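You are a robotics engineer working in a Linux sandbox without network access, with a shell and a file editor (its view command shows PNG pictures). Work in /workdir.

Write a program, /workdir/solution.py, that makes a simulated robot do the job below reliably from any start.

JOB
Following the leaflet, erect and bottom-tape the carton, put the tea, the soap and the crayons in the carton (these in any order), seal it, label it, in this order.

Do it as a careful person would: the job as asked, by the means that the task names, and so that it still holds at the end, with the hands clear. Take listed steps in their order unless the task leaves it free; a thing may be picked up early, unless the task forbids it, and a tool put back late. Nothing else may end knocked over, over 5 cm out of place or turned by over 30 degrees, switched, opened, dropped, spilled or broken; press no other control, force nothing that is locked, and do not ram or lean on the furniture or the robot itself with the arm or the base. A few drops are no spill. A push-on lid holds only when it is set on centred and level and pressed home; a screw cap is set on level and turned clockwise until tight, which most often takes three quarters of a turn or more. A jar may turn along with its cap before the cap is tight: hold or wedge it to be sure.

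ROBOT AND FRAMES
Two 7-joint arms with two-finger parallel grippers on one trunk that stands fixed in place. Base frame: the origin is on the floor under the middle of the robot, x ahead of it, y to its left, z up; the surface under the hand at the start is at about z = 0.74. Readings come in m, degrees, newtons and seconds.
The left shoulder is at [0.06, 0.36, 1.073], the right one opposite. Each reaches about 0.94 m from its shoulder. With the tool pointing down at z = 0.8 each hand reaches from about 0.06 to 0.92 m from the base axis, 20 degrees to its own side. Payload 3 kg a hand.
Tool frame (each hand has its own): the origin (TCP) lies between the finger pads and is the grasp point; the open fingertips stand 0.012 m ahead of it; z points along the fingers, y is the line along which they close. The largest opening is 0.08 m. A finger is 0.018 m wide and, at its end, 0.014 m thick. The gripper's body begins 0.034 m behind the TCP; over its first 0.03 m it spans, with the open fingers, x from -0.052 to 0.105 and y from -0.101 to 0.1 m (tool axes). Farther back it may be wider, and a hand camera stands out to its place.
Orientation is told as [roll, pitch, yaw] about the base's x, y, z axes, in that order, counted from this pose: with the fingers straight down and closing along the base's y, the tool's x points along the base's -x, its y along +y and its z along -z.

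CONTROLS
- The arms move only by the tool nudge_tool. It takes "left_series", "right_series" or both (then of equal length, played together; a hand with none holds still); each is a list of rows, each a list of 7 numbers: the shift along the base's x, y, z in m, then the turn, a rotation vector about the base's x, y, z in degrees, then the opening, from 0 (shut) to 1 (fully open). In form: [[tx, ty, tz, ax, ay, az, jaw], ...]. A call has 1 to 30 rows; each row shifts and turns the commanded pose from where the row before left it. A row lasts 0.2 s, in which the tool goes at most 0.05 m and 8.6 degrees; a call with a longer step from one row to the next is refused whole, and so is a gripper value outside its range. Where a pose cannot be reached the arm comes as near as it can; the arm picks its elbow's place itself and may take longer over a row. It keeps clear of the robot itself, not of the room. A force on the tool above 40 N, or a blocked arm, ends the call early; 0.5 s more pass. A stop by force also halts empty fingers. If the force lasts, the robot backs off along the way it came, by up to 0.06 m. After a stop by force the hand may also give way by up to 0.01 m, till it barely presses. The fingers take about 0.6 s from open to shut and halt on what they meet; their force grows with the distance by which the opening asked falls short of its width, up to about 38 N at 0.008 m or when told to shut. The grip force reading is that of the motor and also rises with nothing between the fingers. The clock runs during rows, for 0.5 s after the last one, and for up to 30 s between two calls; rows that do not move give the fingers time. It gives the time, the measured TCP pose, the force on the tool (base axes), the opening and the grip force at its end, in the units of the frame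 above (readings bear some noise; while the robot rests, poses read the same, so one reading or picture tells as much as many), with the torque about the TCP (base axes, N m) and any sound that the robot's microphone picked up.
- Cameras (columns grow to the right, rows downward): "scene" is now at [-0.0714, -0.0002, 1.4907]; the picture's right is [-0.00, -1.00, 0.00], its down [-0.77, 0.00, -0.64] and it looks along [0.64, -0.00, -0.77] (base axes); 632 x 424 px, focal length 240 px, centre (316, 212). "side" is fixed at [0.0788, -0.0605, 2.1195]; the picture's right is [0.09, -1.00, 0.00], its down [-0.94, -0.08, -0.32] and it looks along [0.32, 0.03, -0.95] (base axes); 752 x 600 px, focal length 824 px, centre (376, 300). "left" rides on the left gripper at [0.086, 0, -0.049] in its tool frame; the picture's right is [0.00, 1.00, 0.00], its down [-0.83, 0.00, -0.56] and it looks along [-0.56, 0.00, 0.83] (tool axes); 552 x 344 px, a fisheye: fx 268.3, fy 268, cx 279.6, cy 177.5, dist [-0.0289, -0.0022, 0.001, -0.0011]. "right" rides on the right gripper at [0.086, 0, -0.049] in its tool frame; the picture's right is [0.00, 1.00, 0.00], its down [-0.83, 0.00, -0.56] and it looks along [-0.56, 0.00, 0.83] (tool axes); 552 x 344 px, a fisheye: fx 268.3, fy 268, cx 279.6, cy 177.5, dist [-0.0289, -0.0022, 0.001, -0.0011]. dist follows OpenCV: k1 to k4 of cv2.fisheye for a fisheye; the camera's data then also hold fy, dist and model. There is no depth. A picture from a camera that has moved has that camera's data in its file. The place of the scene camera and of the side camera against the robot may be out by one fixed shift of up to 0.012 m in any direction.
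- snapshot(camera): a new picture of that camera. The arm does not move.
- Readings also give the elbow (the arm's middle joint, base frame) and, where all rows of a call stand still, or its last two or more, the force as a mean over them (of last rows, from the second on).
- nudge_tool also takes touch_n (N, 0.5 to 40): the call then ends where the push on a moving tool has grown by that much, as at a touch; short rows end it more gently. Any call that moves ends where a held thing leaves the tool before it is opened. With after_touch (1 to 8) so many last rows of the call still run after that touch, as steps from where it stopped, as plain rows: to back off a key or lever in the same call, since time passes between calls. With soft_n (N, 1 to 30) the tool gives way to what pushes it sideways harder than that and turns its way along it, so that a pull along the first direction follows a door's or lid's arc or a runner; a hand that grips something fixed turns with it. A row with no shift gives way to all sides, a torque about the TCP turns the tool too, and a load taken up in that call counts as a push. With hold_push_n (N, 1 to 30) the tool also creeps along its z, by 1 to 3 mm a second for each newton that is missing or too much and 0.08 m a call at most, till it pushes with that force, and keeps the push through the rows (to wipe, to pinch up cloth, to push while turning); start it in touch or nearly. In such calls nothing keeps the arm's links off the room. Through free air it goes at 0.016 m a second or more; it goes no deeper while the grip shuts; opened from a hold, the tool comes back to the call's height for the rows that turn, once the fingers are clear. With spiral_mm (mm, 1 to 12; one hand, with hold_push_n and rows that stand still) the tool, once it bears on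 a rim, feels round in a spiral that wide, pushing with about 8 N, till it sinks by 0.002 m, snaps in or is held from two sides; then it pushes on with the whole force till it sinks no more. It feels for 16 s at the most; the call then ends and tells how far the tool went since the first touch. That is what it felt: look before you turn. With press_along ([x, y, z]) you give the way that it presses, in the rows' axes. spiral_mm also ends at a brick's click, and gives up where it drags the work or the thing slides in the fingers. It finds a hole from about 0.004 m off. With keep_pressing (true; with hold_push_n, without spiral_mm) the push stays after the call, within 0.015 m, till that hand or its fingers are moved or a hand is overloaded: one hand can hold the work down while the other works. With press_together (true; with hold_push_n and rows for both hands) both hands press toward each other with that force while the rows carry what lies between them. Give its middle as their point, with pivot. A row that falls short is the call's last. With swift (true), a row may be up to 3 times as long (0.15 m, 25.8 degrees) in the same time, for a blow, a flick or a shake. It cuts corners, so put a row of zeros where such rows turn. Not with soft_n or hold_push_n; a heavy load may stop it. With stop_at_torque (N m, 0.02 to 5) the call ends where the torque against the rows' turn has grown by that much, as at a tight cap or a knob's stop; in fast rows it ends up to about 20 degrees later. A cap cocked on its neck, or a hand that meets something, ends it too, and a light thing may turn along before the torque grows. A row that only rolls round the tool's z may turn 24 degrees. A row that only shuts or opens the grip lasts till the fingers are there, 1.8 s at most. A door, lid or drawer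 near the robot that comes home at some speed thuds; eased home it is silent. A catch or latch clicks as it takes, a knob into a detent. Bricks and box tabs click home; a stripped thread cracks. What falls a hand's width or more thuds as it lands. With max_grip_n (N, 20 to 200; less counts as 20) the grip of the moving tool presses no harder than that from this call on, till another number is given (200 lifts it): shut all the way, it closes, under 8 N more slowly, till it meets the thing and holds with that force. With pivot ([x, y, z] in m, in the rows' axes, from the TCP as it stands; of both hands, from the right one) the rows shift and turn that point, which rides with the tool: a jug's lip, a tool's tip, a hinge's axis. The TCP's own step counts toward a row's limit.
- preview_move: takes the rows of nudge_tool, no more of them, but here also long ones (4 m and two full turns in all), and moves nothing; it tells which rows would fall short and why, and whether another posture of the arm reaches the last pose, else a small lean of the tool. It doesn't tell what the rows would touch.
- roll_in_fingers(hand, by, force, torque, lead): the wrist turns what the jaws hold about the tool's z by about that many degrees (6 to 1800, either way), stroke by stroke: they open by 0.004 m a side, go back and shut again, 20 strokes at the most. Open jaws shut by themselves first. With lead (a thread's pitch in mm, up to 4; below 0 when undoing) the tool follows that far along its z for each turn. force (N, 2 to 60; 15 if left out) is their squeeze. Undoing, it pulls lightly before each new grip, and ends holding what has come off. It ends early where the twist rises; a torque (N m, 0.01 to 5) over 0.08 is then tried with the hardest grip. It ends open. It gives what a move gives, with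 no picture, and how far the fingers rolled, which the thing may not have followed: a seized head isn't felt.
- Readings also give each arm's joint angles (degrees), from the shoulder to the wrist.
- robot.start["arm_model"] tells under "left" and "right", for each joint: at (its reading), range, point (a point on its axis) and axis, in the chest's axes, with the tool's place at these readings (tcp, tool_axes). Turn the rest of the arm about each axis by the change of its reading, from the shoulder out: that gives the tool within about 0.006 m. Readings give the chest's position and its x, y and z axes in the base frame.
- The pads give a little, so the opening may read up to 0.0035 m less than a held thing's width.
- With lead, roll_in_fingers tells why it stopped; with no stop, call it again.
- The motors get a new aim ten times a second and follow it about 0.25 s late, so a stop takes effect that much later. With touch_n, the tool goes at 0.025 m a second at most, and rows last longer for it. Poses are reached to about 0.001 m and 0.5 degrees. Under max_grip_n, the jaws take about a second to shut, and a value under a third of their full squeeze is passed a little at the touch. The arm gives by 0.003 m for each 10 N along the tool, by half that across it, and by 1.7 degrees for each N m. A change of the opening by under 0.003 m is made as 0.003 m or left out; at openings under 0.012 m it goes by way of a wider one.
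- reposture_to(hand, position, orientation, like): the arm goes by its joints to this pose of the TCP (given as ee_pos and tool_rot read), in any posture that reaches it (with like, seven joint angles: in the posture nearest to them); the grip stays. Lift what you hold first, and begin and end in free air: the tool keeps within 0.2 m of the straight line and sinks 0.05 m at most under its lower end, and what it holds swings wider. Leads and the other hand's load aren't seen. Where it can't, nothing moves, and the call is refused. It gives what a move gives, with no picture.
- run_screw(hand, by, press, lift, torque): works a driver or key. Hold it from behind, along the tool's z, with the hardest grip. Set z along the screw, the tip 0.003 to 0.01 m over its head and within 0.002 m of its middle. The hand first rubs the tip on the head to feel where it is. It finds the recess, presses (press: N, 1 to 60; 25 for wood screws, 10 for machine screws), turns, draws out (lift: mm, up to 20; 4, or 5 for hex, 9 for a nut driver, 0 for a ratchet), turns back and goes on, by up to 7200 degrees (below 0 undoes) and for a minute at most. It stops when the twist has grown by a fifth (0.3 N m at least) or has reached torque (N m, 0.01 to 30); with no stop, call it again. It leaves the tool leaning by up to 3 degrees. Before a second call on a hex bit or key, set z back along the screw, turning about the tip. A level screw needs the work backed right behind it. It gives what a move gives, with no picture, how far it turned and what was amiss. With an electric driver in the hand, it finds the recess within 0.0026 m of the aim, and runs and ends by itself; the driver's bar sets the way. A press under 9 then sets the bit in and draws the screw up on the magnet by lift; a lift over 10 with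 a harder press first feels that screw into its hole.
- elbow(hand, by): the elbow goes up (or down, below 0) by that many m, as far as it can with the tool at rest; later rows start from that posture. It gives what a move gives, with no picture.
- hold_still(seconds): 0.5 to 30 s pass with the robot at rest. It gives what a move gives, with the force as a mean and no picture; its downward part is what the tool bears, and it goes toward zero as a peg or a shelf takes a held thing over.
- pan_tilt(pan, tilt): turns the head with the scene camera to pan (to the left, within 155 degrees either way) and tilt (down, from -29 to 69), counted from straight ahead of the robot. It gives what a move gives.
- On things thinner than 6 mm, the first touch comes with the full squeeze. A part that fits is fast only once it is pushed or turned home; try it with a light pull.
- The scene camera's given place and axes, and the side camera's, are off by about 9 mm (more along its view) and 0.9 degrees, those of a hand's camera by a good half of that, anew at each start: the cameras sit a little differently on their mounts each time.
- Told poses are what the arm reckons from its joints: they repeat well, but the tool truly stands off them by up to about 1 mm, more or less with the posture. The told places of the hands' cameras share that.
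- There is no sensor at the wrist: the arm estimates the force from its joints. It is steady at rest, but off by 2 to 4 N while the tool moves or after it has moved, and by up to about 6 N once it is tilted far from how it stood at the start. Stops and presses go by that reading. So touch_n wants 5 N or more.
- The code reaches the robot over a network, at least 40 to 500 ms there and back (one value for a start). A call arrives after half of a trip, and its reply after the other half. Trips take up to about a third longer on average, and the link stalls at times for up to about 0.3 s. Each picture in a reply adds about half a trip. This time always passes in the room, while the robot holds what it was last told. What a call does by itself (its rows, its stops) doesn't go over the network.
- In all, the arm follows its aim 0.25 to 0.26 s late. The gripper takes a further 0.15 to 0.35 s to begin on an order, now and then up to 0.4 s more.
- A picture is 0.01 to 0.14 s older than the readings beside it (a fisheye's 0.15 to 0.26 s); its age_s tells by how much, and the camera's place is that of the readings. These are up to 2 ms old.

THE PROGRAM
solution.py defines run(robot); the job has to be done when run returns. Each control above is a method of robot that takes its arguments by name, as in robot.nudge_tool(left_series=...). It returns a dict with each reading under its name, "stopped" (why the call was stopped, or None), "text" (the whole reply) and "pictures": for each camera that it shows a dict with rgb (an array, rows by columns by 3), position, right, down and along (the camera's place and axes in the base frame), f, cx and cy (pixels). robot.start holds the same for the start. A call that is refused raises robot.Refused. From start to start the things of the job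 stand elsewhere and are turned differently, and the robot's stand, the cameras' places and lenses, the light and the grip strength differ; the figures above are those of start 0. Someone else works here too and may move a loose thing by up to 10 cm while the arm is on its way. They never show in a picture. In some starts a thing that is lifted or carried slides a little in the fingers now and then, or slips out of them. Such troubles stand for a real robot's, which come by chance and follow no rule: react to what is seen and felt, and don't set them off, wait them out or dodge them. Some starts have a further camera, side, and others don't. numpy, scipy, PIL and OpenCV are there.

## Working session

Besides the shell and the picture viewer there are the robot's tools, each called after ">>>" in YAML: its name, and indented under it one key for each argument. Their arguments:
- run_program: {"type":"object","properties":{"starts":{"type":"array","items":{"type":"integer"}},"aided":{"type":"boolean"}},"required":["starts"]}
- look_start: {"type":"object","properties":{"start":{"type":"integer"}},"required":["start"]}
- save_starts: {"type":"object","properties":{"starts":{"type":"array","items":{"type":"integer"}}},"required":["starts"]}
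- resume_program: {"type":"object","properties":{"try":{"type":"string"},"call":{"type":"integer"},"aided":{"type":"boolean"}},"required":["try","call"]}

Start 0 reads:
time_s: 0.0
left_ee_pos: [0.5209, 0.1736, 1.0407]
left_tool_rot: [0.0, 0.0, -0.1]
left_wrist_force: [0.0, 0.0, 0.0]
left_ft_torque: [0.0, 0.0, 0.0]
left_width: 0.0802
left_grasp_force: 0.0
left_joint angles: [17.2, -6.6, 4.8, 131.0, 0.7, 55.6, 21.5]
left_elbow: [0.101, 0.3401, 1.396]
right_ee_pos: [0.622, -0.2705, 1.0209]
right_tool_rot: [0.0, 0.0, 0.2]
right_wrist_force: [0.0, 0.0, 0.0]
right_ft_torque: [0.0, 0.0, 0.0]
right_width: 0.0802
right_grasp_force: 0.1
right_joint angles: [5.2, 6.5, 4.0, 118.0, -0.6, 55.4, 9.3]
right_elbow: [0.1769, -0.344, 1.378]
chest position: [-0.0001, -0.0001, 1.0731]
chest axes: [[1.0, 0.0, 0.0], [0.0, 1.0, 0.0], [0.0, 0.0, 1.0]]
head pan, tilt: [-0.1, 50.3]
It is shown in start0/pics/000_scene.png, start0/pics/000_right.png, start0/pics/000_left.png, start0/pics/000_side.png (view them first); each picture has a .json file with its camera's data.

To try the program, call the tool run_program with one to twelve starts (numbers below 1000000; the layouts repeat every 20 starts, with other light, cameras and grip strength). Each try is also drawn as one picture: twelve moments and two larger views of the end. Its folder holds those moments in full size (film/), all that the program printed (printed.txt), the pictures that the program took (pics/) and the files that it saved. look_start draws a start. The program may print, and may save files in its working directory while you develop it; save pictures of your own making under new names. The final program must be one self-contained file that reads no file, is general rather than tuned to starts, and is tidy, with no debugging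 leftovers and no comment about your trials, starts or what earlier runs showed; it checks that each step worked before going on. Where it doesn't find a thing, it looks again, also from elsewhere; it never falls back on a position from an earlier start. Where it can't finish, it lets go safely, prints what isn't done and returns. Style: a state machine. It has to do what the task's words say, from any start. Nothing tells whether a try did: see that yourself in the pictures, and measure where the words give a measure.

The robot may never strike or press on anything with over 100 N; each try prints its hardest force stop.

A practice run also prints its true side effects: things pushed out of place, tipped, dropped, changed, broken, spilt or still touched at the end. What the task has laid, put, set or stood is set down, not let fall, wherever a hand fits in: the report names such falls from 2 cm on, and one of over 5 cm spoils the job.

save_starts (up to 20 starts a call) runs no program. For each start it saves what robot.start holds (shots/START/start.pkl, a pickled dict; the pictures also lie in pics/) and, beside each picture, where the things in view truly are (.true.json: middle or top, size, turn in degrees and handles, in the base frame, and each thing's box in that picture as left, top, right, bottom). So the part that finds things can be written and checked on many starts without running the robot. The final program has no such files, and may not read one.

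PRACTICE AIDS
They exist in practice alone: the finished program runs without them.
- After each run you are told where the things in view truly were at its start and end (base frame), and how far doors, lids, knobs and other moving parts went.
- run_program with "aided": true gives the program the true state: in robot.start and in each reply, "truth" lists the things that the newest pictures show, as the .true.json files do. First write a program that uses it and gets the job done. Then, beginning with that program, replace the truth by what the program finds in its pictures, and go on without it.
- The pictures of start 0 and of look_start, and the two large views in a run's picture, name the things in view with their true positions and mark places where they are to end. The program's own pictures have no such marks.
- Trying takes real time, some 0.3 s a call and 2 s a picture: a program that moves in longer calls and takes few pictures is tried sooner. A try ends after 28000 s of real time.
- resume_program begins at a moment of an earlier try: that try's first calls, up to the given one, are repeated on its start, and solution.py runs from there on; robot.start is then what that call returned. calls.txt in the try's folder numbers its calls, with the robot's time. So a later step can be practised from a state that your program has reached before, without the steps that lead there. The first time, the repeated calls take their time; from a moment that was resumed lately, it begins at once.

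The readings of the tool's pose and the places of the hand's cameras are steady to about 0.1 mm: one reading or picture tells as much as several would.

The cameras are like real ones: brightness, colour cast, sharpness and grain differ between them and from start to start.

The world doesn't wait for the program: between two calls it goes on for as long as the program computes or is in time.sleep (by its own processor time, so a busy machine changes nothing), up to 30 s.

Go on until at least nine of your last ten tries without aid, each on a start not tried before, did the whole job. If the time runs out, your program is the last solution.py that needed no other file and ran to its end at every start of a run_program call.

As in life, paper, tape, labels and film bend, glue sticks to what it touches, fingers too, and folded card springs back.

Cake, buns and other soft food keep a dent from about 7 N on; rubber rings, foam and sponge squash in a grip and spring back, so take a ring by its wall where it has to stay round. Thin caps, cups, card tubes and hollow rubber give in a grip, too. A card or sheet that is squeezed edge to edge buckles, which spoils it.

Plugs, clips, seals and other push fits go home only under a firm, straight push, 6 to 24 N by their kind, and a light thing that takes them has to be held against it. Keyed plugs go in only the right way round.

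```bash
cd /workdir; ls -laR . | head -60; cat start0/pics/*.json; nproc; free -g; python3 -V
```

```text
.:
total 16
drwxr-xr-x  4 agent agent 4096 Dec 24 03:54 .
drwxr-xr-x 22 root  root  4096 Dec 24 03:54 ..
drwxr-xr-x  2 agent agent 4096 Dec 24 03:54 pics
drwxr-xr-x  3 agent agent 4096 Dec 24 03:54 start0

./pics:
total 8
drwxr-xr-x 2 agent agent 4096 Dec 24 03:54 .
drwxr-xr-x 4 agent agent 4096 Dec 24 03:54 ..

./start0:
total 12
drwxr-xr-x 3 agent agent 4096 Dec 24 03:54 .
drwxr-xr-x 4 agent agent 4096 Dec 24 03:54 ..
drwxr-xr-x 2 agent agent 4096 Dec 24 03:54 pics

./start0/pics:
total 1516
drwxr-xr-x 2 agent agent   4096 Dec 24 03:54 .
drwxr-xr-x 3 agent agent   4096 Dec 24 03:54 ..
-rw-r--r-- 1 agent agent    272 Jan  1  1970 000_left.json
-rw-r--r-- 1 agent agent 266744 Jan  1  1970 000_left.png
-rw-r--r-- 1 agent agent    272 Jan  1  1970 000_right.json
-rw-r--r-- 1 agent agent 296786 Jan  1  1970 000_right.png
-rw-r--r-- 1 agent agent    196 Jan  1  1970 000_scene.json
-rw-r--r-- 1 agent agent 365997 Jan  1  1970 000_scene.png
-rw-r--r-- 1 agent agent    198 Jan  1  1970 000_side.json
-rw-r--r-- 1 agent agent 588882 Jan  1  1970 000_side.png
{"position": [0.4348, 0.1739, 1.0907], "right": [0.0014, 1.0, -0.0002], "down": [0.8272, -0.001, 0.5619], "along": [0.5619, -0.001, -0.8272], "f": 268.3, "cx": 279.6, "cy": 177.5, "fy": 268.0, "dist": [-0.0289, -0.0022, 0.001, -0.0011], "model": "fisheye", "age_s": 0.177}{"position": [0.5359, -0.2708, 1.0702], "right": [-0.0032, 1.0, -0.0012], "down": [0.8267, 0.0034, 0.5627], "along": [0.5627, 0.0007, -0.8267], "f": 268.3, "cx": 279.6, "cy": 177.5, "fy": 268.0, "dist": [-0.0289, -0.0022, 0.001, -0.0011], "model": "fisheye", "age_s": 0.2}{"position": [-0.0714, -0.0002, 1.4907], "right": [-0.0024, -1.0, 0.0], "down": [-0.7692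, 0.0018, -0.639], "along": [0.639, -0.0015, -0.7692], "f": 240.2, "cx": 316.0, "cy": 212.0, "age_s": 0.037}{"position": [0.0788, -0.0605, 2.1195], "right": [0.0891, -0.996, 0.0], "down": [-0.9441, -0.0845, -0.3187], "along": [0.3174, 0.0284, -0.9479], "f": 824.2, "cx": 376.0, "cy": 300.0, "age_s": 0.034}2
               total        used        free      shared  buff/cache   available
Mem:               3           0           3           0           0           3
Swap:              0           0           0
Python 3.13.15
```

View /workdir/start0/pics/000_scene.png

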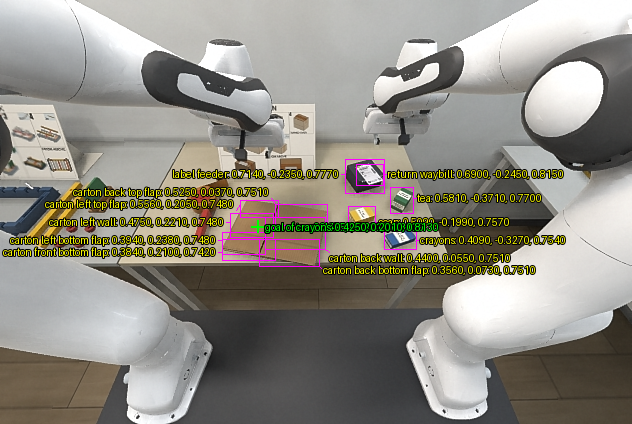

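View /workdir/start0/pics/000_side.png

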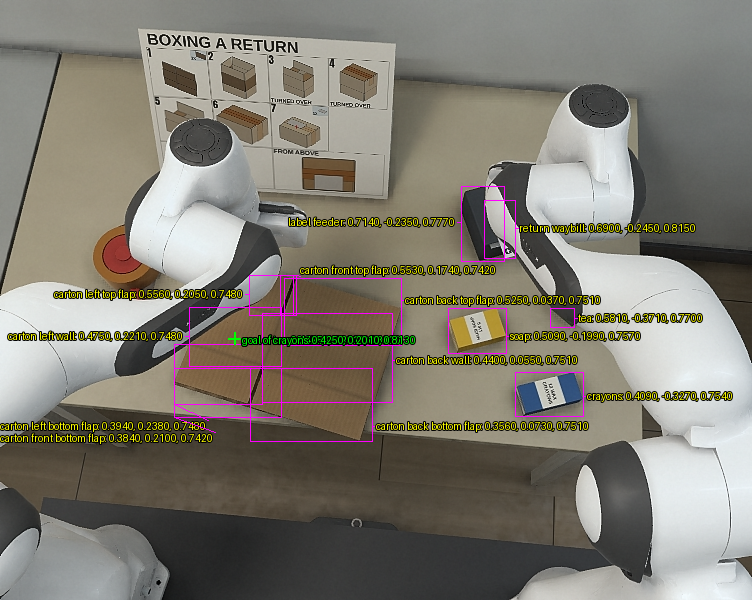

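View /workdir/start0/pics/000_left.png

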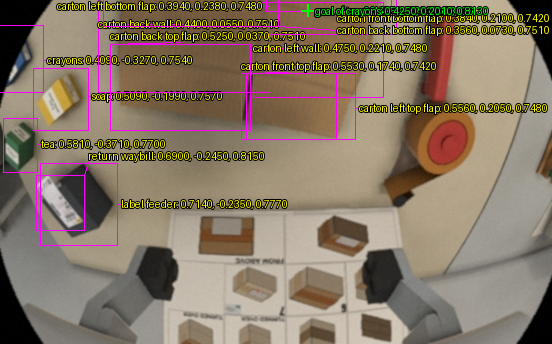

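View /workdir/start0/pics/000_right.png

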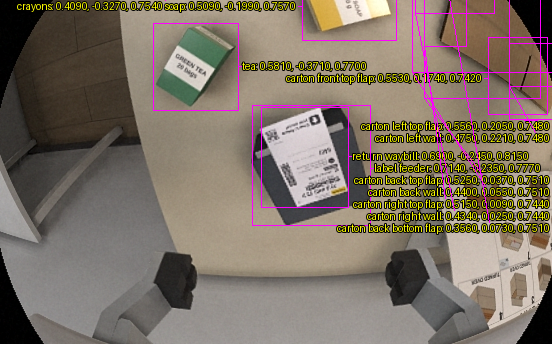

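>>> save_starts:
  starts: [0,1,2,3,4,5,6,7,8,9,10,11,12,13,14,15,16,17,18,19]

```text
shots/0: start.pkl, pics/000_scene.true.json, pics/000_right.true.json, pics/000_left.true.json, pics/000_side.true.json
shots/1: start.pkl, pics/000_scene.true.json, pics/000_right.true.json, pics/000_left.true.json, pics/000_side.true.json
shots/2: start.pkl, pics/000_scene.true.json, pics/000_right.true.json, pics/000_left.true.json, pics/000_side.true.json
shots/3: start.pkl, pics/000_scene.true.json, pics/000_right.true.json, pics/000_left.true.json, pics/000_side.true.json
shots/4: start.pkl, pics/000_scene.true.json, pics/000_right.true.json, pics/000_left.true.json, pics/000_side.true.json
shots/5: start.pkl, pics/000_scene.true.json, pics/000_right.true.json, pics/000_left.true.json, pics/000_side.true.json
shots/6: start.pkl, pics/000_scene.true.json, pics/000_right.true.json, pics/000_left.true.json, pics/000_side.true.json
shots/7: start.pkl, pics/000_scene.true.json, pics/000_right.true.json, pics/000_left.true.json, pics/000_side.true.json
shots/8: start.pkl, pics/000_scene.true.json, pics/000_right.true.json, pics/000_left.true.json, pics/000_side.true.json
shots/9: start.pkl, pics/000_scene.true.json, pics/000_right.true.json, pics/000_left.true.json, pics/000_side.true.json
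shots/10: start.pkl, pics/000_scene.true.json, pics/000_right.true.json, pics/000_left.true.json, pics/000_side.true.json
shots/11: start.pkl, pics/000_scene.true.json, pics/000_right.true.json, pics/000_left.true.json, pics/000_side.true.json
shots/12: start.pkl, pics/000_scene.true.json, pics/000_right.true.json, pics/000_left.true.json, pics/000_side.true.json
shots/13: start.pkl, pics/000_scene.true.json, pics/000_right.true.json, pics/000_left.true.json, pics/000_side.true.json
shots/14: start.pkl, pics/000_scene.true.json, pics/000_right.true.json, pics/000_left.true.json, pics/000_side.true.json
shots/15: start.pkl, pics/000_scene.true.json, pics/000_right.true.json, pics/000_left.true.json, pics/000_side.true.json
shots/16: start.pkl, pics/000_scene.true.json, pics/000_right.true.json, pics/000_left.true.json, pics/000_side.true.json
shots/17: start.pkl, pics/000_scene.true.json, pics/000_right.true.json, pics/000_left.true.json, pics/000_side.true.json
shots/18: start.pkl, pics/000_scene.true.json, pics/000_right.true.json, pics/000_left.true.json, pics/000_side.true.json
shots/19: start.pkl, pics/000_scene.true.json, pics/000_right.true.json, pics/000_left.true.json, pics/000_side.true.json
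```

```bash
cd /workdir; ls shots/0 shots/0/pics; for f in shots/0/pics/*.true.json; do echo $f; cat $f; echo; done; python3 -c "
import pickle
s=pickle.load(open('shots/0/start.pkl','rb'))
for k,v in s.items():
    if k=='pictures':
        for c,p in v.items(): print(c,{a:(b if a!='rgb' else b.shape) for a,b in p.items()})
    else: print(k,':',v)
"
```

```text
shots/0:
pics
start.pkl

shots/0/pics:
000_left.json
000_left.png
000_left.true.json
000_right.json
000_right.png
000_right.true.json
000_scene.json
000_scene.png
000_scene.true.json
000_side.json
000_side.png
000_side.true.json
shots/0/pics/000_left.true.json
{"time_s": 0.0, "things": [{"name": "tea", "centre": [0.581, -0.371, 0.77], "size": [0.05, 0.075, 0.06], "yaw": 52.0, "tilt": 0, "foot_top_z": [0.74, 0.8], "box": [3, 118, 37, 172]}, {"name": "carton inside", "top": [0.425, 0.201, 0.813], "size": [0.188, 0.128], "yaw": -102.0}, {"name": "soap", "centre": [0.509, -0.199, 0.757], "size": [0.052, 0.085, 0.034], "yaw": 20.0, "tilt": 0, "foot_top_z": [0.74, 0.774], "box": [33, 68, 88, 130]}, {"name": "crayons", "centre": [0.409, -0.327, 0.754], "size": [0.048, 0.1, 0.028], "yaw": -161.0, "tilt": 0, "foot_top_z": [0.74, 0.768], "box": [-3, 25, 43, 92]}, {"name": "return waybill", "centre": [0.69, -0.245, 0.815], "size": [0.066, 0.113, 0.0], "yaw": -68.0, "tilt": 0, "foot_top_z": [0.814, 0.816], "box": [36, 175, 84, 230]}, {"name": "label feeder", "centre": [0.714, -0.235, 0.777], "size": [0.12, 0.118, 0.075], "yaw": -68.0, "tilt": 0, "foot_top_z": [0.74, 0.815], "box": [40, 163, 117, 245]}, {"name": "carton left top flap", "centre": [0.556, 0.205, 0.748], "handles": [[0.582, 0.199, 0.748]], "moves": "turns", "axis": [0.2, 0.98, -0.03], "pivot": [0.521, 0.212, 0.748], "now": 0.0, "shut_open": [90.0, 0.0], "box":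 [246, 73, 355, 139]}, {"name": "carton left wall", "centre": [0.475, 0.221, 0.748], "moves": "turns", "axis": [-0.98, 0.2, 0.0], "pivot": [0.461, 0.153, 0.749], "now": 2.0, "shut_open": [90.0, 0.0], "box": [253, 2, 383, 97]}, {"name": "carton front top flap", "centre": [0.553, 0.174, 0.742], "handles": [[0.58, 0.169, 0.742]], "moves": "turns", "axis": [-0.2, -0.98, 0.0], "pivot": [0.518, 0.182, 0.742], "now": 0.0, "shut_open": [90.0, 0.0], "box": [241, 73, 336, 139]}, {"name": "carton back top flap", "centre": [0.525, 0.037, 0.751], "handles": [[0.551, 0.032, 0.751]], "moves": "turns", "axis": [0.2, 0.98, 0.0], "pivot": [0.49, 0.045, 0.751], "now": 0.0, "shut_open": [90.0, 0.0], "box": [110, 44, 250, 130]}, {"name": "carton back wall", "centre": [0.44, 0.055, 0.751], "moves": "turns", "axis": [-0.98, 0.2, 0.0], "pivot": [0.42, -0.043, 0.749], "now": 178.0, "shut_open": [90.0, 0.0], "box": [98, -32, 269, 92]}, {"name": "carton left bottom flap", "centre": [0.394, 0.238, 0.748], "handles": [[0.363, 0.222, 0.749]], "moves": "turns", "axis": [-0.2, -0.98, 0.03], "pivot": [0.429, 0.231, 0.748], "now": 0.0, "shut_open": [90.0, 0.0], "box": [269, -47, 396, 34]}, {"name": "carton front bottom flap", "centre": [0.384, 0.21, 0.742], "handles": [[0.364, 0.247, 0.742]], "moves": "turns", "axis": [0.2, 0.98, 0.0], "pivot": [0.419, 0.202, 0.742], "now": 0.0, "shut_open": [90.0, 0.0], "box": [266, -49, 391, 11]}, {"name": "carton right top flap", "centre": [0.515, 0.009, 0.744], "handles": [[0.541, 0.003, 0.744]], "moves": "turns", "axis": [-0.2, -0.98, 0.03], "pivot": [0.48, 0.016, 0.744], "now": -0.0, "shut_open": [90.0, 0.0]}, {"name": "carton right wall", "centre": [0.434, 0.025, 0.744], "moves": "turns", "axis": [-0.98, 0.2, 0.0], "pivot": [0.448, 0.094, 0.743], "now": 2.0, "shut_open":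 [90.0, 0.0]}, {"name": "carton back bottom flap", "centre": [0.356, 0.073, 0.751], "handles": [[0.322, 0.047, 0.751]], "moves": "turns", "axis": [-0.2, -0.98, 0.0], "pivot": [0.391, 0.065, 0.751], "now": 0.0, "shut_open": [90.0, 0.0], "box": [103, -77, 278, 26]}]}
shots/0/pics/000_right.true.json
{"time_s": 0.0, "things": [{"name": "tea", "centre": [0.581, -0.371, 0.77], "size": [0.05, 0.075, 0.06], "yaw": 52.0, "tilt": 0, "foot_top_z": [0.74, 0.8], "box": [153, 23, 238, 110]}, {"name": "carton inside", "top": [0.425, 0.201, 0.813], "size": [0.188, 0.128], "yaw": -102.0}, {"name": "soap", "centre": [0.509, -0.199, 0.757], "size": [0.052, 0.085, 0.034], "yaw": 20.0, "tilt": 0, "foot_top_z": [0.74, 0.774], "box": [302, -36, 396, 40]}, {"name": "crayons", "centre": [0.409, -0.327, 0.754], "size": [0.048, 0.1, 0.028], "yaw": -161.0, "tilt": 0, "foot_top_z": [0.74, 0.768], "box": [169, -104, 283, -33]}, {"name": "return waybill", "centre": [0.69, -0.245, 0.815], "size": [0.066, 0.113, 0.0], "yaw": -68.0, "tilt": 0, "foot_top_z": [0.814, 0.816], "box": [261, 107, 348, 207]}, {"name": "label feeder", "centre": [0.714, -0.235, 0.777], "size": [0.12, 0.118, 0.075], "yaw": -68.0, "tilt": 0, "foot_top_z": [0.74, 0.815], "box": [252, 105, 370, 225]}, {"name": "carton left top flap", "centre": [0.556, 0.205, 0.748], "handles": [[0.582, 0.199, 0.748]], "moves": "turns", "axis": [0.2, 0.98, -0.03], "pivot": [0.521, 0.212, 0.748], "now": 0.0, "shut_open": [90.0, 0.0], "box": [509, 43, 565, 119]}, {"name": "carton left wall", "centre": [0.475, 0.221, 0.748], "moves": "turns", "axis": [-0.98, 0.2, 0.0], "pivot": [0.461, 0.153, 0.749], "now": 2.0, "shut_open": [90.0, 0.0], "box": [509, -3, 561, 86]}, {"name": "carton front top flap", "centre": [0.553, 0.174, 0.742], "handles": [[0.58, 0.169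, 0.742]], "moves": "turns", "axis": [-0.2, -0.98, 0.0], "pivot": [0.518, 0.182, 0.742], "now": 0.0, "shut_open": [90.0, 0.0], "box": [488, 37, 547, 114]}, {"name": "carton back top flap", "centre": [0.525, 0.037, 0.751], "handles": [[0.551, 0.032, 0.751]], "moves": "turns", "axis": [0.2, 0.98, 0.0], "pivot": [0.49, 0.045, 0.751], "now": 0.0, "shut_open": [90.0, 0.0], "box": [424, -12, 540, 98]}, {"name": "carton back wall", "centre": [0.44, 0.055, 0.751], "moves": "turns", "axis": [-0.98, 0.2, 0.0], "pivot": [0.42, -0.043, 0.749], "now": 178.0, "shut_open": [90.0, 0.0], "box": [412, -80, 558, 72]}, {"name": "carton left bottom flap", "centre": [0.394, 0.238, 0.748], "handles": [[0.363, 0.222, 0.749]], "moves": "turns", "axis": [-0.2, -0.98, 0.03], "pivot": [0.429, 0.231, 0.748], "now": 0.0, "shut_open": [90.0, 0.0]}, {"name": "carton front bottom flap", "centre": [0.384, 0.21, 0.742], "handles": [[0.364, 0.247, 0.742]], "moves": "turns", "axis": [0.2, 0.98, 0.0], "pivot": [0.419, 0.202, 0.742], "now": 0.0, "shut_open": [90.0, 0.0]}, {"name": "carton right top flap", "centre": [0.515, 0.009, 0.744], "handles": [[0.541, 0.003, 0.744]], "moves": "turns", "axis": [-0.2, -0.98, 0.03], "pivot": [0.48, 0.016, 0.744], "now": -0.0, "shut_open": [90.0, 0.0], "box": [424, -12, 466, 46]}, {"name": "carton right wall", "centre": [0.434, 0.025, 0.744], "moves": "turns", "axis": [-0.98, 0.2, 0.0], "pivot": [0.448, 0.094, 0.743], "now": 2.0, "shut_open": [90.0, 0.0], "box": [415, -75, 494, 13]}, {"name": "carton back bottom flap", "centre": [0.356, 0.073, 0.751], "handles": [[0.322, 0.047, 0.751]], "moves": "turns", "axis": [-0.2, -0.98, 0.0], "pivot": [0.391, 0.065, 0.751], "now": 0.0, "shut_open": [90.0, 0.0], "box": [449, -78, 530, -2]}]}
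shots/0/pics/000_scene.true.json
{"time_s": 0.0, "things": [{"name": "tea", "centre": [0.581, -0.371, 0.77], "size": [0.05, 0.075, 0.06], "yaw": 52.0, "tilt": 0, "foot_top_z": [0.74, 0.8], "box": [390, 187, 413, 213]}, {"name": "carton inside", "top": [0.425, 0.201, 0.813], "size": [0.188, 0.128], "yaw": -102.0}, {"name": "soap", "centre": [0.509, -0.199, 0.757], "size": [0.052, 0.085, 0.034], "yaw": 20.0, "tilt": 0, "foot_top_z": [0.74, 0.774], "box": [348, 206, 375, 227]}, {"name": "crayons", "centre": [0.409, -0.327, 0.754], "size": [0.048, 0.1, 0.028], "yaw": -161.0, "tilt": 0, "foot_top_z": [0.74, 0.768], "box": [384, 228, 416, 249]}, {"name": "return waybill", "centre": [0.69, -0.245, 0.815], "size": [0.066, 0.113, 0.0], "yaw": -68.0, "tilt": 0, "foot_top_z": [0.814, 0.816], "box": [356, 164, 383, 185]}, {"name": "label feeder", "centre": [0.714, -0.235, 0.777], "size": [0.12, 0.118, 0.075], "yaw": -68.0, "tilt": 0, "foot_top_z": [0.74, 0.815], "box": [345, 159, 384, 193]}, {"name": "carton left top flap", "centre": [0.556, 0.205, 0.748], "handles": [[0.582, 0.199, 0.748]], "moves": "turns", "axis": [0.2, 0.98, -0.03], "pivot": [0.521, 0.212, 0.748], "now": 0.0, "shut_open": [90.0, 0.0], "box": [240, 200, 278, 217]}, {"name": "carton left wall", "centre": [0.475, 0.221, 0.748], "moves": "turns", "axis": [-0.98, 0.2, 0.0], "pivot": [0.461, 0.153, 0.749], "now": 2.0, "shut_open": [90.0, 0.0], "box": [230, 213, 273, 237]}, {"name": "carton front top flap", "centre": [0.553, 0.174, 0.742], "handles": [[0.58, 0.169, 0.742]], "moves": "turns", "axis": [-0.2, -0.98, 0.0], "pivot": [0.518, 0.182, 0.742], "now": 0.0, "shut_open": [90.0, 0.0]}, {"name": "carton back top flap", "centre": [0.525, 0.037, 0.751], "handles": [[0.551, 0.032, 0.751]], "moves": "turns", "axis": [0.2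, 0.98, 0.0], "pivot": [0.49, 0.045, 0.751], "now": 0.0, "shut_open": [90.0, 0.0], "box": [275, 204, 327, 225]}, {"name": "carton back wall", "centre": [0.44, 0.055, 0.751], "moves": "turns", "axis": [-0.98, 0.2, 0.0], "pivot": [0.42, -0.043, 0.749], "now": 178.0, "shut_open": [90.0, 0.0], "box": [265, 217, 325, 249]}, {"name": "carton left bottom flap", "centre": [0.394, 0.238, 0.748], "handles": [[0.363, 0.222, 0.749]], "moves": "turns", "axis": [-0.2, -0.98, 0.03], "pivot": [0.429, 0.231, 0.748], "now": 0.0, "shut_open": [90.0, 0.0], "box": [222, 232, 265, 254]}, {"name": "carton front bottom flap", "centre": [0.384, 0.21, 0.742], "handles": [[0.364, 0.247, 0.742]], "moves": "turns", "axis": [0.2, 0.98, 0.0], "pivot": [0.419, 0.202, 0.742], "now": 0.0, "shut_open": [90.0, 0.0], "box": [222, 239, 275, 260]}, {"name": "carton right top flap", "centre": [0.515, 0.009, 0.744], "handles": [[0.541, 0.003, 0.744]], "moves": "turns", "axis": [-0.2, -0.98, 0.03], "pivot": [0.48, 0.016, 0.744], "now": -0.0, "shut_open": [90.0, 0.0]}, {"name": "carton right wall", "centre": [0.434, 0.025, 0.744], "moves": "turns", "axis": [-0.98, 0.2, 0.0], "pivot": [0.448, 0.094, 0.743], "now": 2.0, "shut_open": [90.0, 0.0]}, {"name": "carton back bottom flap", "centre": [0.356, 0.073, 0.751], "handles": [[0.322, 0.047, 0.751]], "moves": "turns", "axis": [-0.2, -0.98, 0.0], "pivot": [0.391, 0.065, 0.751], "now": 0.0, "shut_open": [90.0, 0.0], "box": [259, 239, 319, 266]}]}
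shots/0/pics/000_side.true.json
{"time_s": 0.0, "things": [{"name": "tea", "centre": [0.581, -0.371, 0.77], "size": [0.05, 0.075, 0.06], "yaw": 52.0, "tilt": 0, "foot_top_z": [0.74, 0.8], "box": [550, 308, 574, 327]}, {"name": "carton inside", "top": [0.425, 0.201, 0.813], "size": [0.188, 0.128], "yaw": -102.0}, {"name": "soap", "centre": [0.509, -0.199, 0.757], "size": [0.052, 0.085, 0.034], "yaw": 20.0, "tilt": 0, "foot_top_z": [0.74, 0.774], "box": [448, 308, 506, 353]}, {"name": "crayons", "centre": [0.409, -0.327, 0.754], "size": [0.048, 0.1, 0.028], "yaw": -161.0, "tilt": 0, "foot_top_z": [0.74, 0.768], "box": [515, 372, 583, 416]}, {"name": "return waybill", "centre": [0.69, -0.245, 0.815], "size": [0.066, 0.113, 0.0], "yaw": -68.0, "tilt": 0, "foot_top_z": [0.814, 0.816], "box": [484, 200, 515, 258]}, {"name": "label feeder", "centre": [0.714, -0.235, 0.777], "size": [0.12, 0.118, 0.075], "yaw": -68.0, "tilt": 0, "foot_top_z": [0.74, 0.815], "box": [461, 186, 504, 261]}, {"name": "carton left top flap", "centre": [0.556, 0.205, 0.748], "handles": [[0.582, 0.199, 0.748]], "moves": "turns", "axis": [0.2, 0.98, -0.03], "pivot": [0.521, 0.212, 0.748], "now": 0.0, "shut_open": [90.0, 0.0], "box": [249, 275, 293, 315]}, {"name": "carton left wall", "centre": [0.475, 0.221, 0.748], "moves": "turns", "axis": [-0.98, 0.2, 0.0], "pivot": [0.461, 0.153, 0.749], "now": 2.0, "shut_open": [90.0, 0.0], "box": [189, 307, 281, 366]}, {"name": "carton front top flap", "centre": [0.553, 0.174, 0.742], "handles": [[0.58, 0.169, 0.742]], "moves": "turns", "axis": [-0.2, -0.98, 0.0], "pivot": [0.518, 0.182, 0.742], "now": 0.0, "shut_open": [90.0, 0.0], "box": [280, 275, 296, 315]}, {"name": "carton back top flap", "centre": [0.525, 0.037, 0.751], "handles": [[0.551, 0.032, 0.751]], "moves":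 "turns", "axis": [0.2, 0.98, 0.0], "pivot": [0.49, 0.045, 0.751], "now": 0.0, "shut_open": [90.0, 0.0], "box": [284, 278, 401, 345]}, {"name": "carton back wall", "centre": [0.44, 0.055, 0.751], "moves": "turns", "axis": [-0.98, 0.2, 0.0], "pivot": [0.42, -0.043, 0.749], "now": 178.0, "shut_open": [90.0, 0.0], "box": [262, 313, 392, 402]}, {"name": "carton left bottom flap", "centre": [0.394, 0.238, 0.748], "handles": [[0.363, 0.222, 0.749]], "moves": "turns", "axis": [-0.2, -0.98, 0.03], "pivot": [0.429, 0.231, 0.748], "now": 0.0, "shut_open": [90.0, 0.0], "box": [174, 344, 262, 404]}, {"name": "carton front bottom flap", "centre": [0.384, 0.21, 0.742], "handles": [[0.364, 0.247, 0.742]], "moves": "turns", "axis": [0.2, 0.98, 0.0], "pivot": [0.419, 0.202, 0.742], "now": 0.0, "shut_open": [90.0, 0.0], "box": [174, 368, 281, 417]}, {"name": "carton right top flap", "centre": [0.515, 0.009, 0.744], "handles": [[0.541, 0.003, 0.744]], "moves": "turns", "axis": [-0.2, -0.98, 0.03], "pivot": [0.48, 0.016, 0.744], "now": -0.0, "shut_open": [90.0, 0.0]}, {"name": "carton right wall", "centre": [0.434, 0.025, 0.744], "moves": "turns", "axis": [-0.98, 0.2, 0.0], "pivot": [0.448, 0.094, 0.743], "now": 2.0, "shut_open": [90.0, 0.0]}, {"name": "carton back bottom flap", "centre": [0.356, 0.073, 0.751], "handles": [[0.322, 0.047, 0.751]], "moves": "turns", "axis": [-0.2, -0.98, 0.0], "pivot": [0.391, 0.065, 0.751], "now": 0.0, "shut_open": [90.0, 0.0], "box": [250, 368, 372, 441]}]}
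stopped : None
text : time_s: 0.0
left_ee_pos: [0.5209, 0.1736, 1.0407]
left_tool_rot: [0.0, 0.0, -0.1]
left_wrist_force: [0.0, 0.0, 0.0]
left_ft_torque: [0.0, 0.0, 0.0]
left_width: 0.0802
left_grasp_force: 0.0
left_joint angles: [17.2, -6.6, 4.8, 131.0, 0.7, 55.6, 21.5]
left_elbow: [0.101, 0.3401, 1.396]
right_ee_pos: [0.622, -0.2705, 1.0209]
right_tool_rot: [0.0, 0.0, 0.2]
right_wrist_force: [0.0, 0.0, 0.0]
right_ft_torque: [0.0, 0.0, 0.0]
right_width: 0.0802
right_grasp_force: 0.1
right_joint angles: [5.2, 6.5, 4.0, 118.0, -0.6, 55.4, 9.3]
right_elbow: [0.1769, -0.344, 1.378]
chest position: [-0.0001, -0.0001, 1.0731]
chest axes: [[1.0, 0.0, 0.0], [0.0, 1.0, 0.0], [0.0, 0.0, 1.0]]
head pan, tilt: [-0.1, 50.3]
time_s : 0.0
left_ee_pos : [0.5209, 0.1736, 1.0407]
left_tool_rot : [0.0, 0.0, -0.1]
left_wrist_force : [0.0, 0.0, 0.0]
left_ft_torque : [0.0, 0.0, 0.0]
left_width : 0.0802
left_grasp_force : 0.0
left_joint angles : [17.2, -6.6, 4.8, 131.0, 0.7, 55.6, 21.5]
left_elbow : [0.101, 0.3401, 1.396]
right_ee_pos : [0.622, -0.2705, 1.0209]
right_tool_rot : [0.0, 0.0, 0.2]
right_wrist_force : [0.0, 0.0, 0.0]
right_ft_torque : [0.0, 0.0, 0.0]
right_width : 0.0802
right_grasp_force : 0.1
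right_joint angles : [5.2, 6.5, 4.0, 118.0, -0.6, 55.4, 9.3]
right_elbow : [0.1769, -0.344, 1.378]
chest position : [-0.0001, -0.0001, 1.0731]
chest axes : [[1.0, 0.0, 0.0], [0.0, 1.0, 0.0], [0.0, 0.0, 1.0]]
head pan, tilt : [-0.1, 50.3]
scene {'position': array([-7.1400e-02, -2.0000e-04,  1.4907e+00]), 'right': array([-0.0024, -1.    ,  0.    ]), 'down': array([-0.7692,  0.0018, -0.639 ]), 'along': array([ 0.639 , -0.0015, -0.7692]), 'f': 240.2, 'cx': 316.0, 'cy': 212.0, 'age_s': 0.037, 'rgb': (424, 632, 3)}
right {'position': array([ 0.5359, -0.2708,  1.0702]), 'right': array([-0.0032,  1.    , -0.0012]), 'down': array([0.8267, 0.0034, 0.5627]), 'along': array([ 5.627e-01,  7.000e-04, -8.267e-01]), 'f': 268.3, 'cx': 279.6, 'cy': 177.5, 'fy': 268.0, 'dist': array([-0.0289, -0.0022,  0.001 , -0.0011]), 'model': 'fisheye', 'age_s': 0.2, 'rgb': (344, 552, 3)}
left {'position': array([0.4348, 0.1739, 1.0907]), 'right': array([ 1.4e-03,  1.0e+00, -2.0e-04]), 'down': array([ 0.8272, -0.001 ,  0.5619]), 'along': array([ 0.5619, -0.001 , -0.8272]), 'f': 268.3, 'cx': 279.6, 'cy': 177.5, 'fy': 268.0, 'dist': array([-0.0289, -0.0022,  0.001 , -0.0011]), 'model': 'fisheye', 'age_s': 0.177, 'rgb': (344, 552, 3)}
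side {'position': array([ 0.0788, -0.0605,  2.1195]), 'right': array([ 0.0891, -0.996 ,  0.    ]), 'down': array([-0.9441, -0.0845, -0.3187]), 'along': array([ 0.3174,  0.0284, -0.9479]), 'f': 824.2, 'cx': 376.0, 'cy': 300.0, 'age_s': 0.034, 'rgb': (600, 752, 3)}
arm_model : {'left': {'at': [17.15, -6.63, 4.76, 130.99, 0.67, 55.62, 21.46], 'range': [[-164.0, 164.0], [-99.0, 99.0], [-164.0, 164.0], [6.0, 174.0], [-164.0, 164.0], [-33.0, 179.0], [-209.0, 119.0]], 'point': [[0.06, 0.36, 0.0], [0.06, 0.36, 0.0], [0.0251, 0.3708, 0.3139], [0.1011, 0.3401, 0.3234], [0.439, 0.206, 0.1746], [0.439, 0.206, 0.1746], [0.5208, 0.1737, 0.0676]], 'axis': [[0.0, 0.0, -1.0], [0.2949, 0.9555, 0.0], [0.1104, -0.0341, -0.9933], [0.3728, 0.9279, 0.0096], [-0.7678, 0.3026, 0.5647], [0.3667, 0.9304, 0.0], [0.0, 0.0, 1.0]], 'slides': [False, False, False, False, False, False, False], 'tcp': [0.5208, 0.1737, -0.0324], 'tool_axes': [[-1.0, 0.0009, 0.0], [0.0009, 1.0, 0.0], [0.0, 0.0, -1.0]]}, 'right': {'at': [5.19, 6.53, 3.96, 118.03, -0.6, 55.42, 9.27], 'range': [[-164.0, 164.0], [-99.0, 99.0], [-164.0, 164.0], [6.0, 174.0], [-164.0, 164.0], [-33.0, 179.0], [-209.0, 119.0]], 'point': [[0.06, -0.36, 0.0], [0.06, -0.36, 0.0], [0.0958, -0.3567, 0.314], [0.1767, -0.3437, 0.3046], [0.535, -0.2849, 0.1548], [0.535, -0.2849, 0.1548], [0.6219, -0.2705, 0.0479]], 'axis': [[0.0, 0.0, 1.0], [-0.0905, 0.9959, 0.0], [0.1132, 0.0103, 0.9935], [-0.1586, 0.9873, 0.0079], [0.8126, 0.135, -0.567], [-0.1644, 0.9864, -0.0007], [0.0007, -0.0006, -1.0]], 'slides': [False, False, False, False, False, False, False], 'tcp': [0.6219, -0.2706, -0.0521], 'tool_axes': [[-1.0, -0.0034, -0.0007], [-0.0034, 1.0, -0.0006], [0.0007, -0.0006, -1.0]]}}
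```

```bash
cd /workdir; pip list 2>/dev/null; python3 -c "
from PIL import Image
ims=[Image.open(f'shots/{i}/pics/000_side.png') for i in range(20)]
print([i.size for i in ims])
W=Image.new('RGB',(752*2,600*2))
for k in range(4): W.paste(ims[k],((k%2)*752,(k//2)*600))
W.save('/tmp/a.png')
"
```

```text
[(752, 600), (752, 600), (752, 600), (752, 600), (752, 600), (752, 600), (752, 600), (752, 600), (752, 600), (752, 600), (752, 600), (752, 600), (752, 600), (752, 600), (752, 600), (752, 600), (752, 600), (752, 600), (752, 600), (752, 600)]
```

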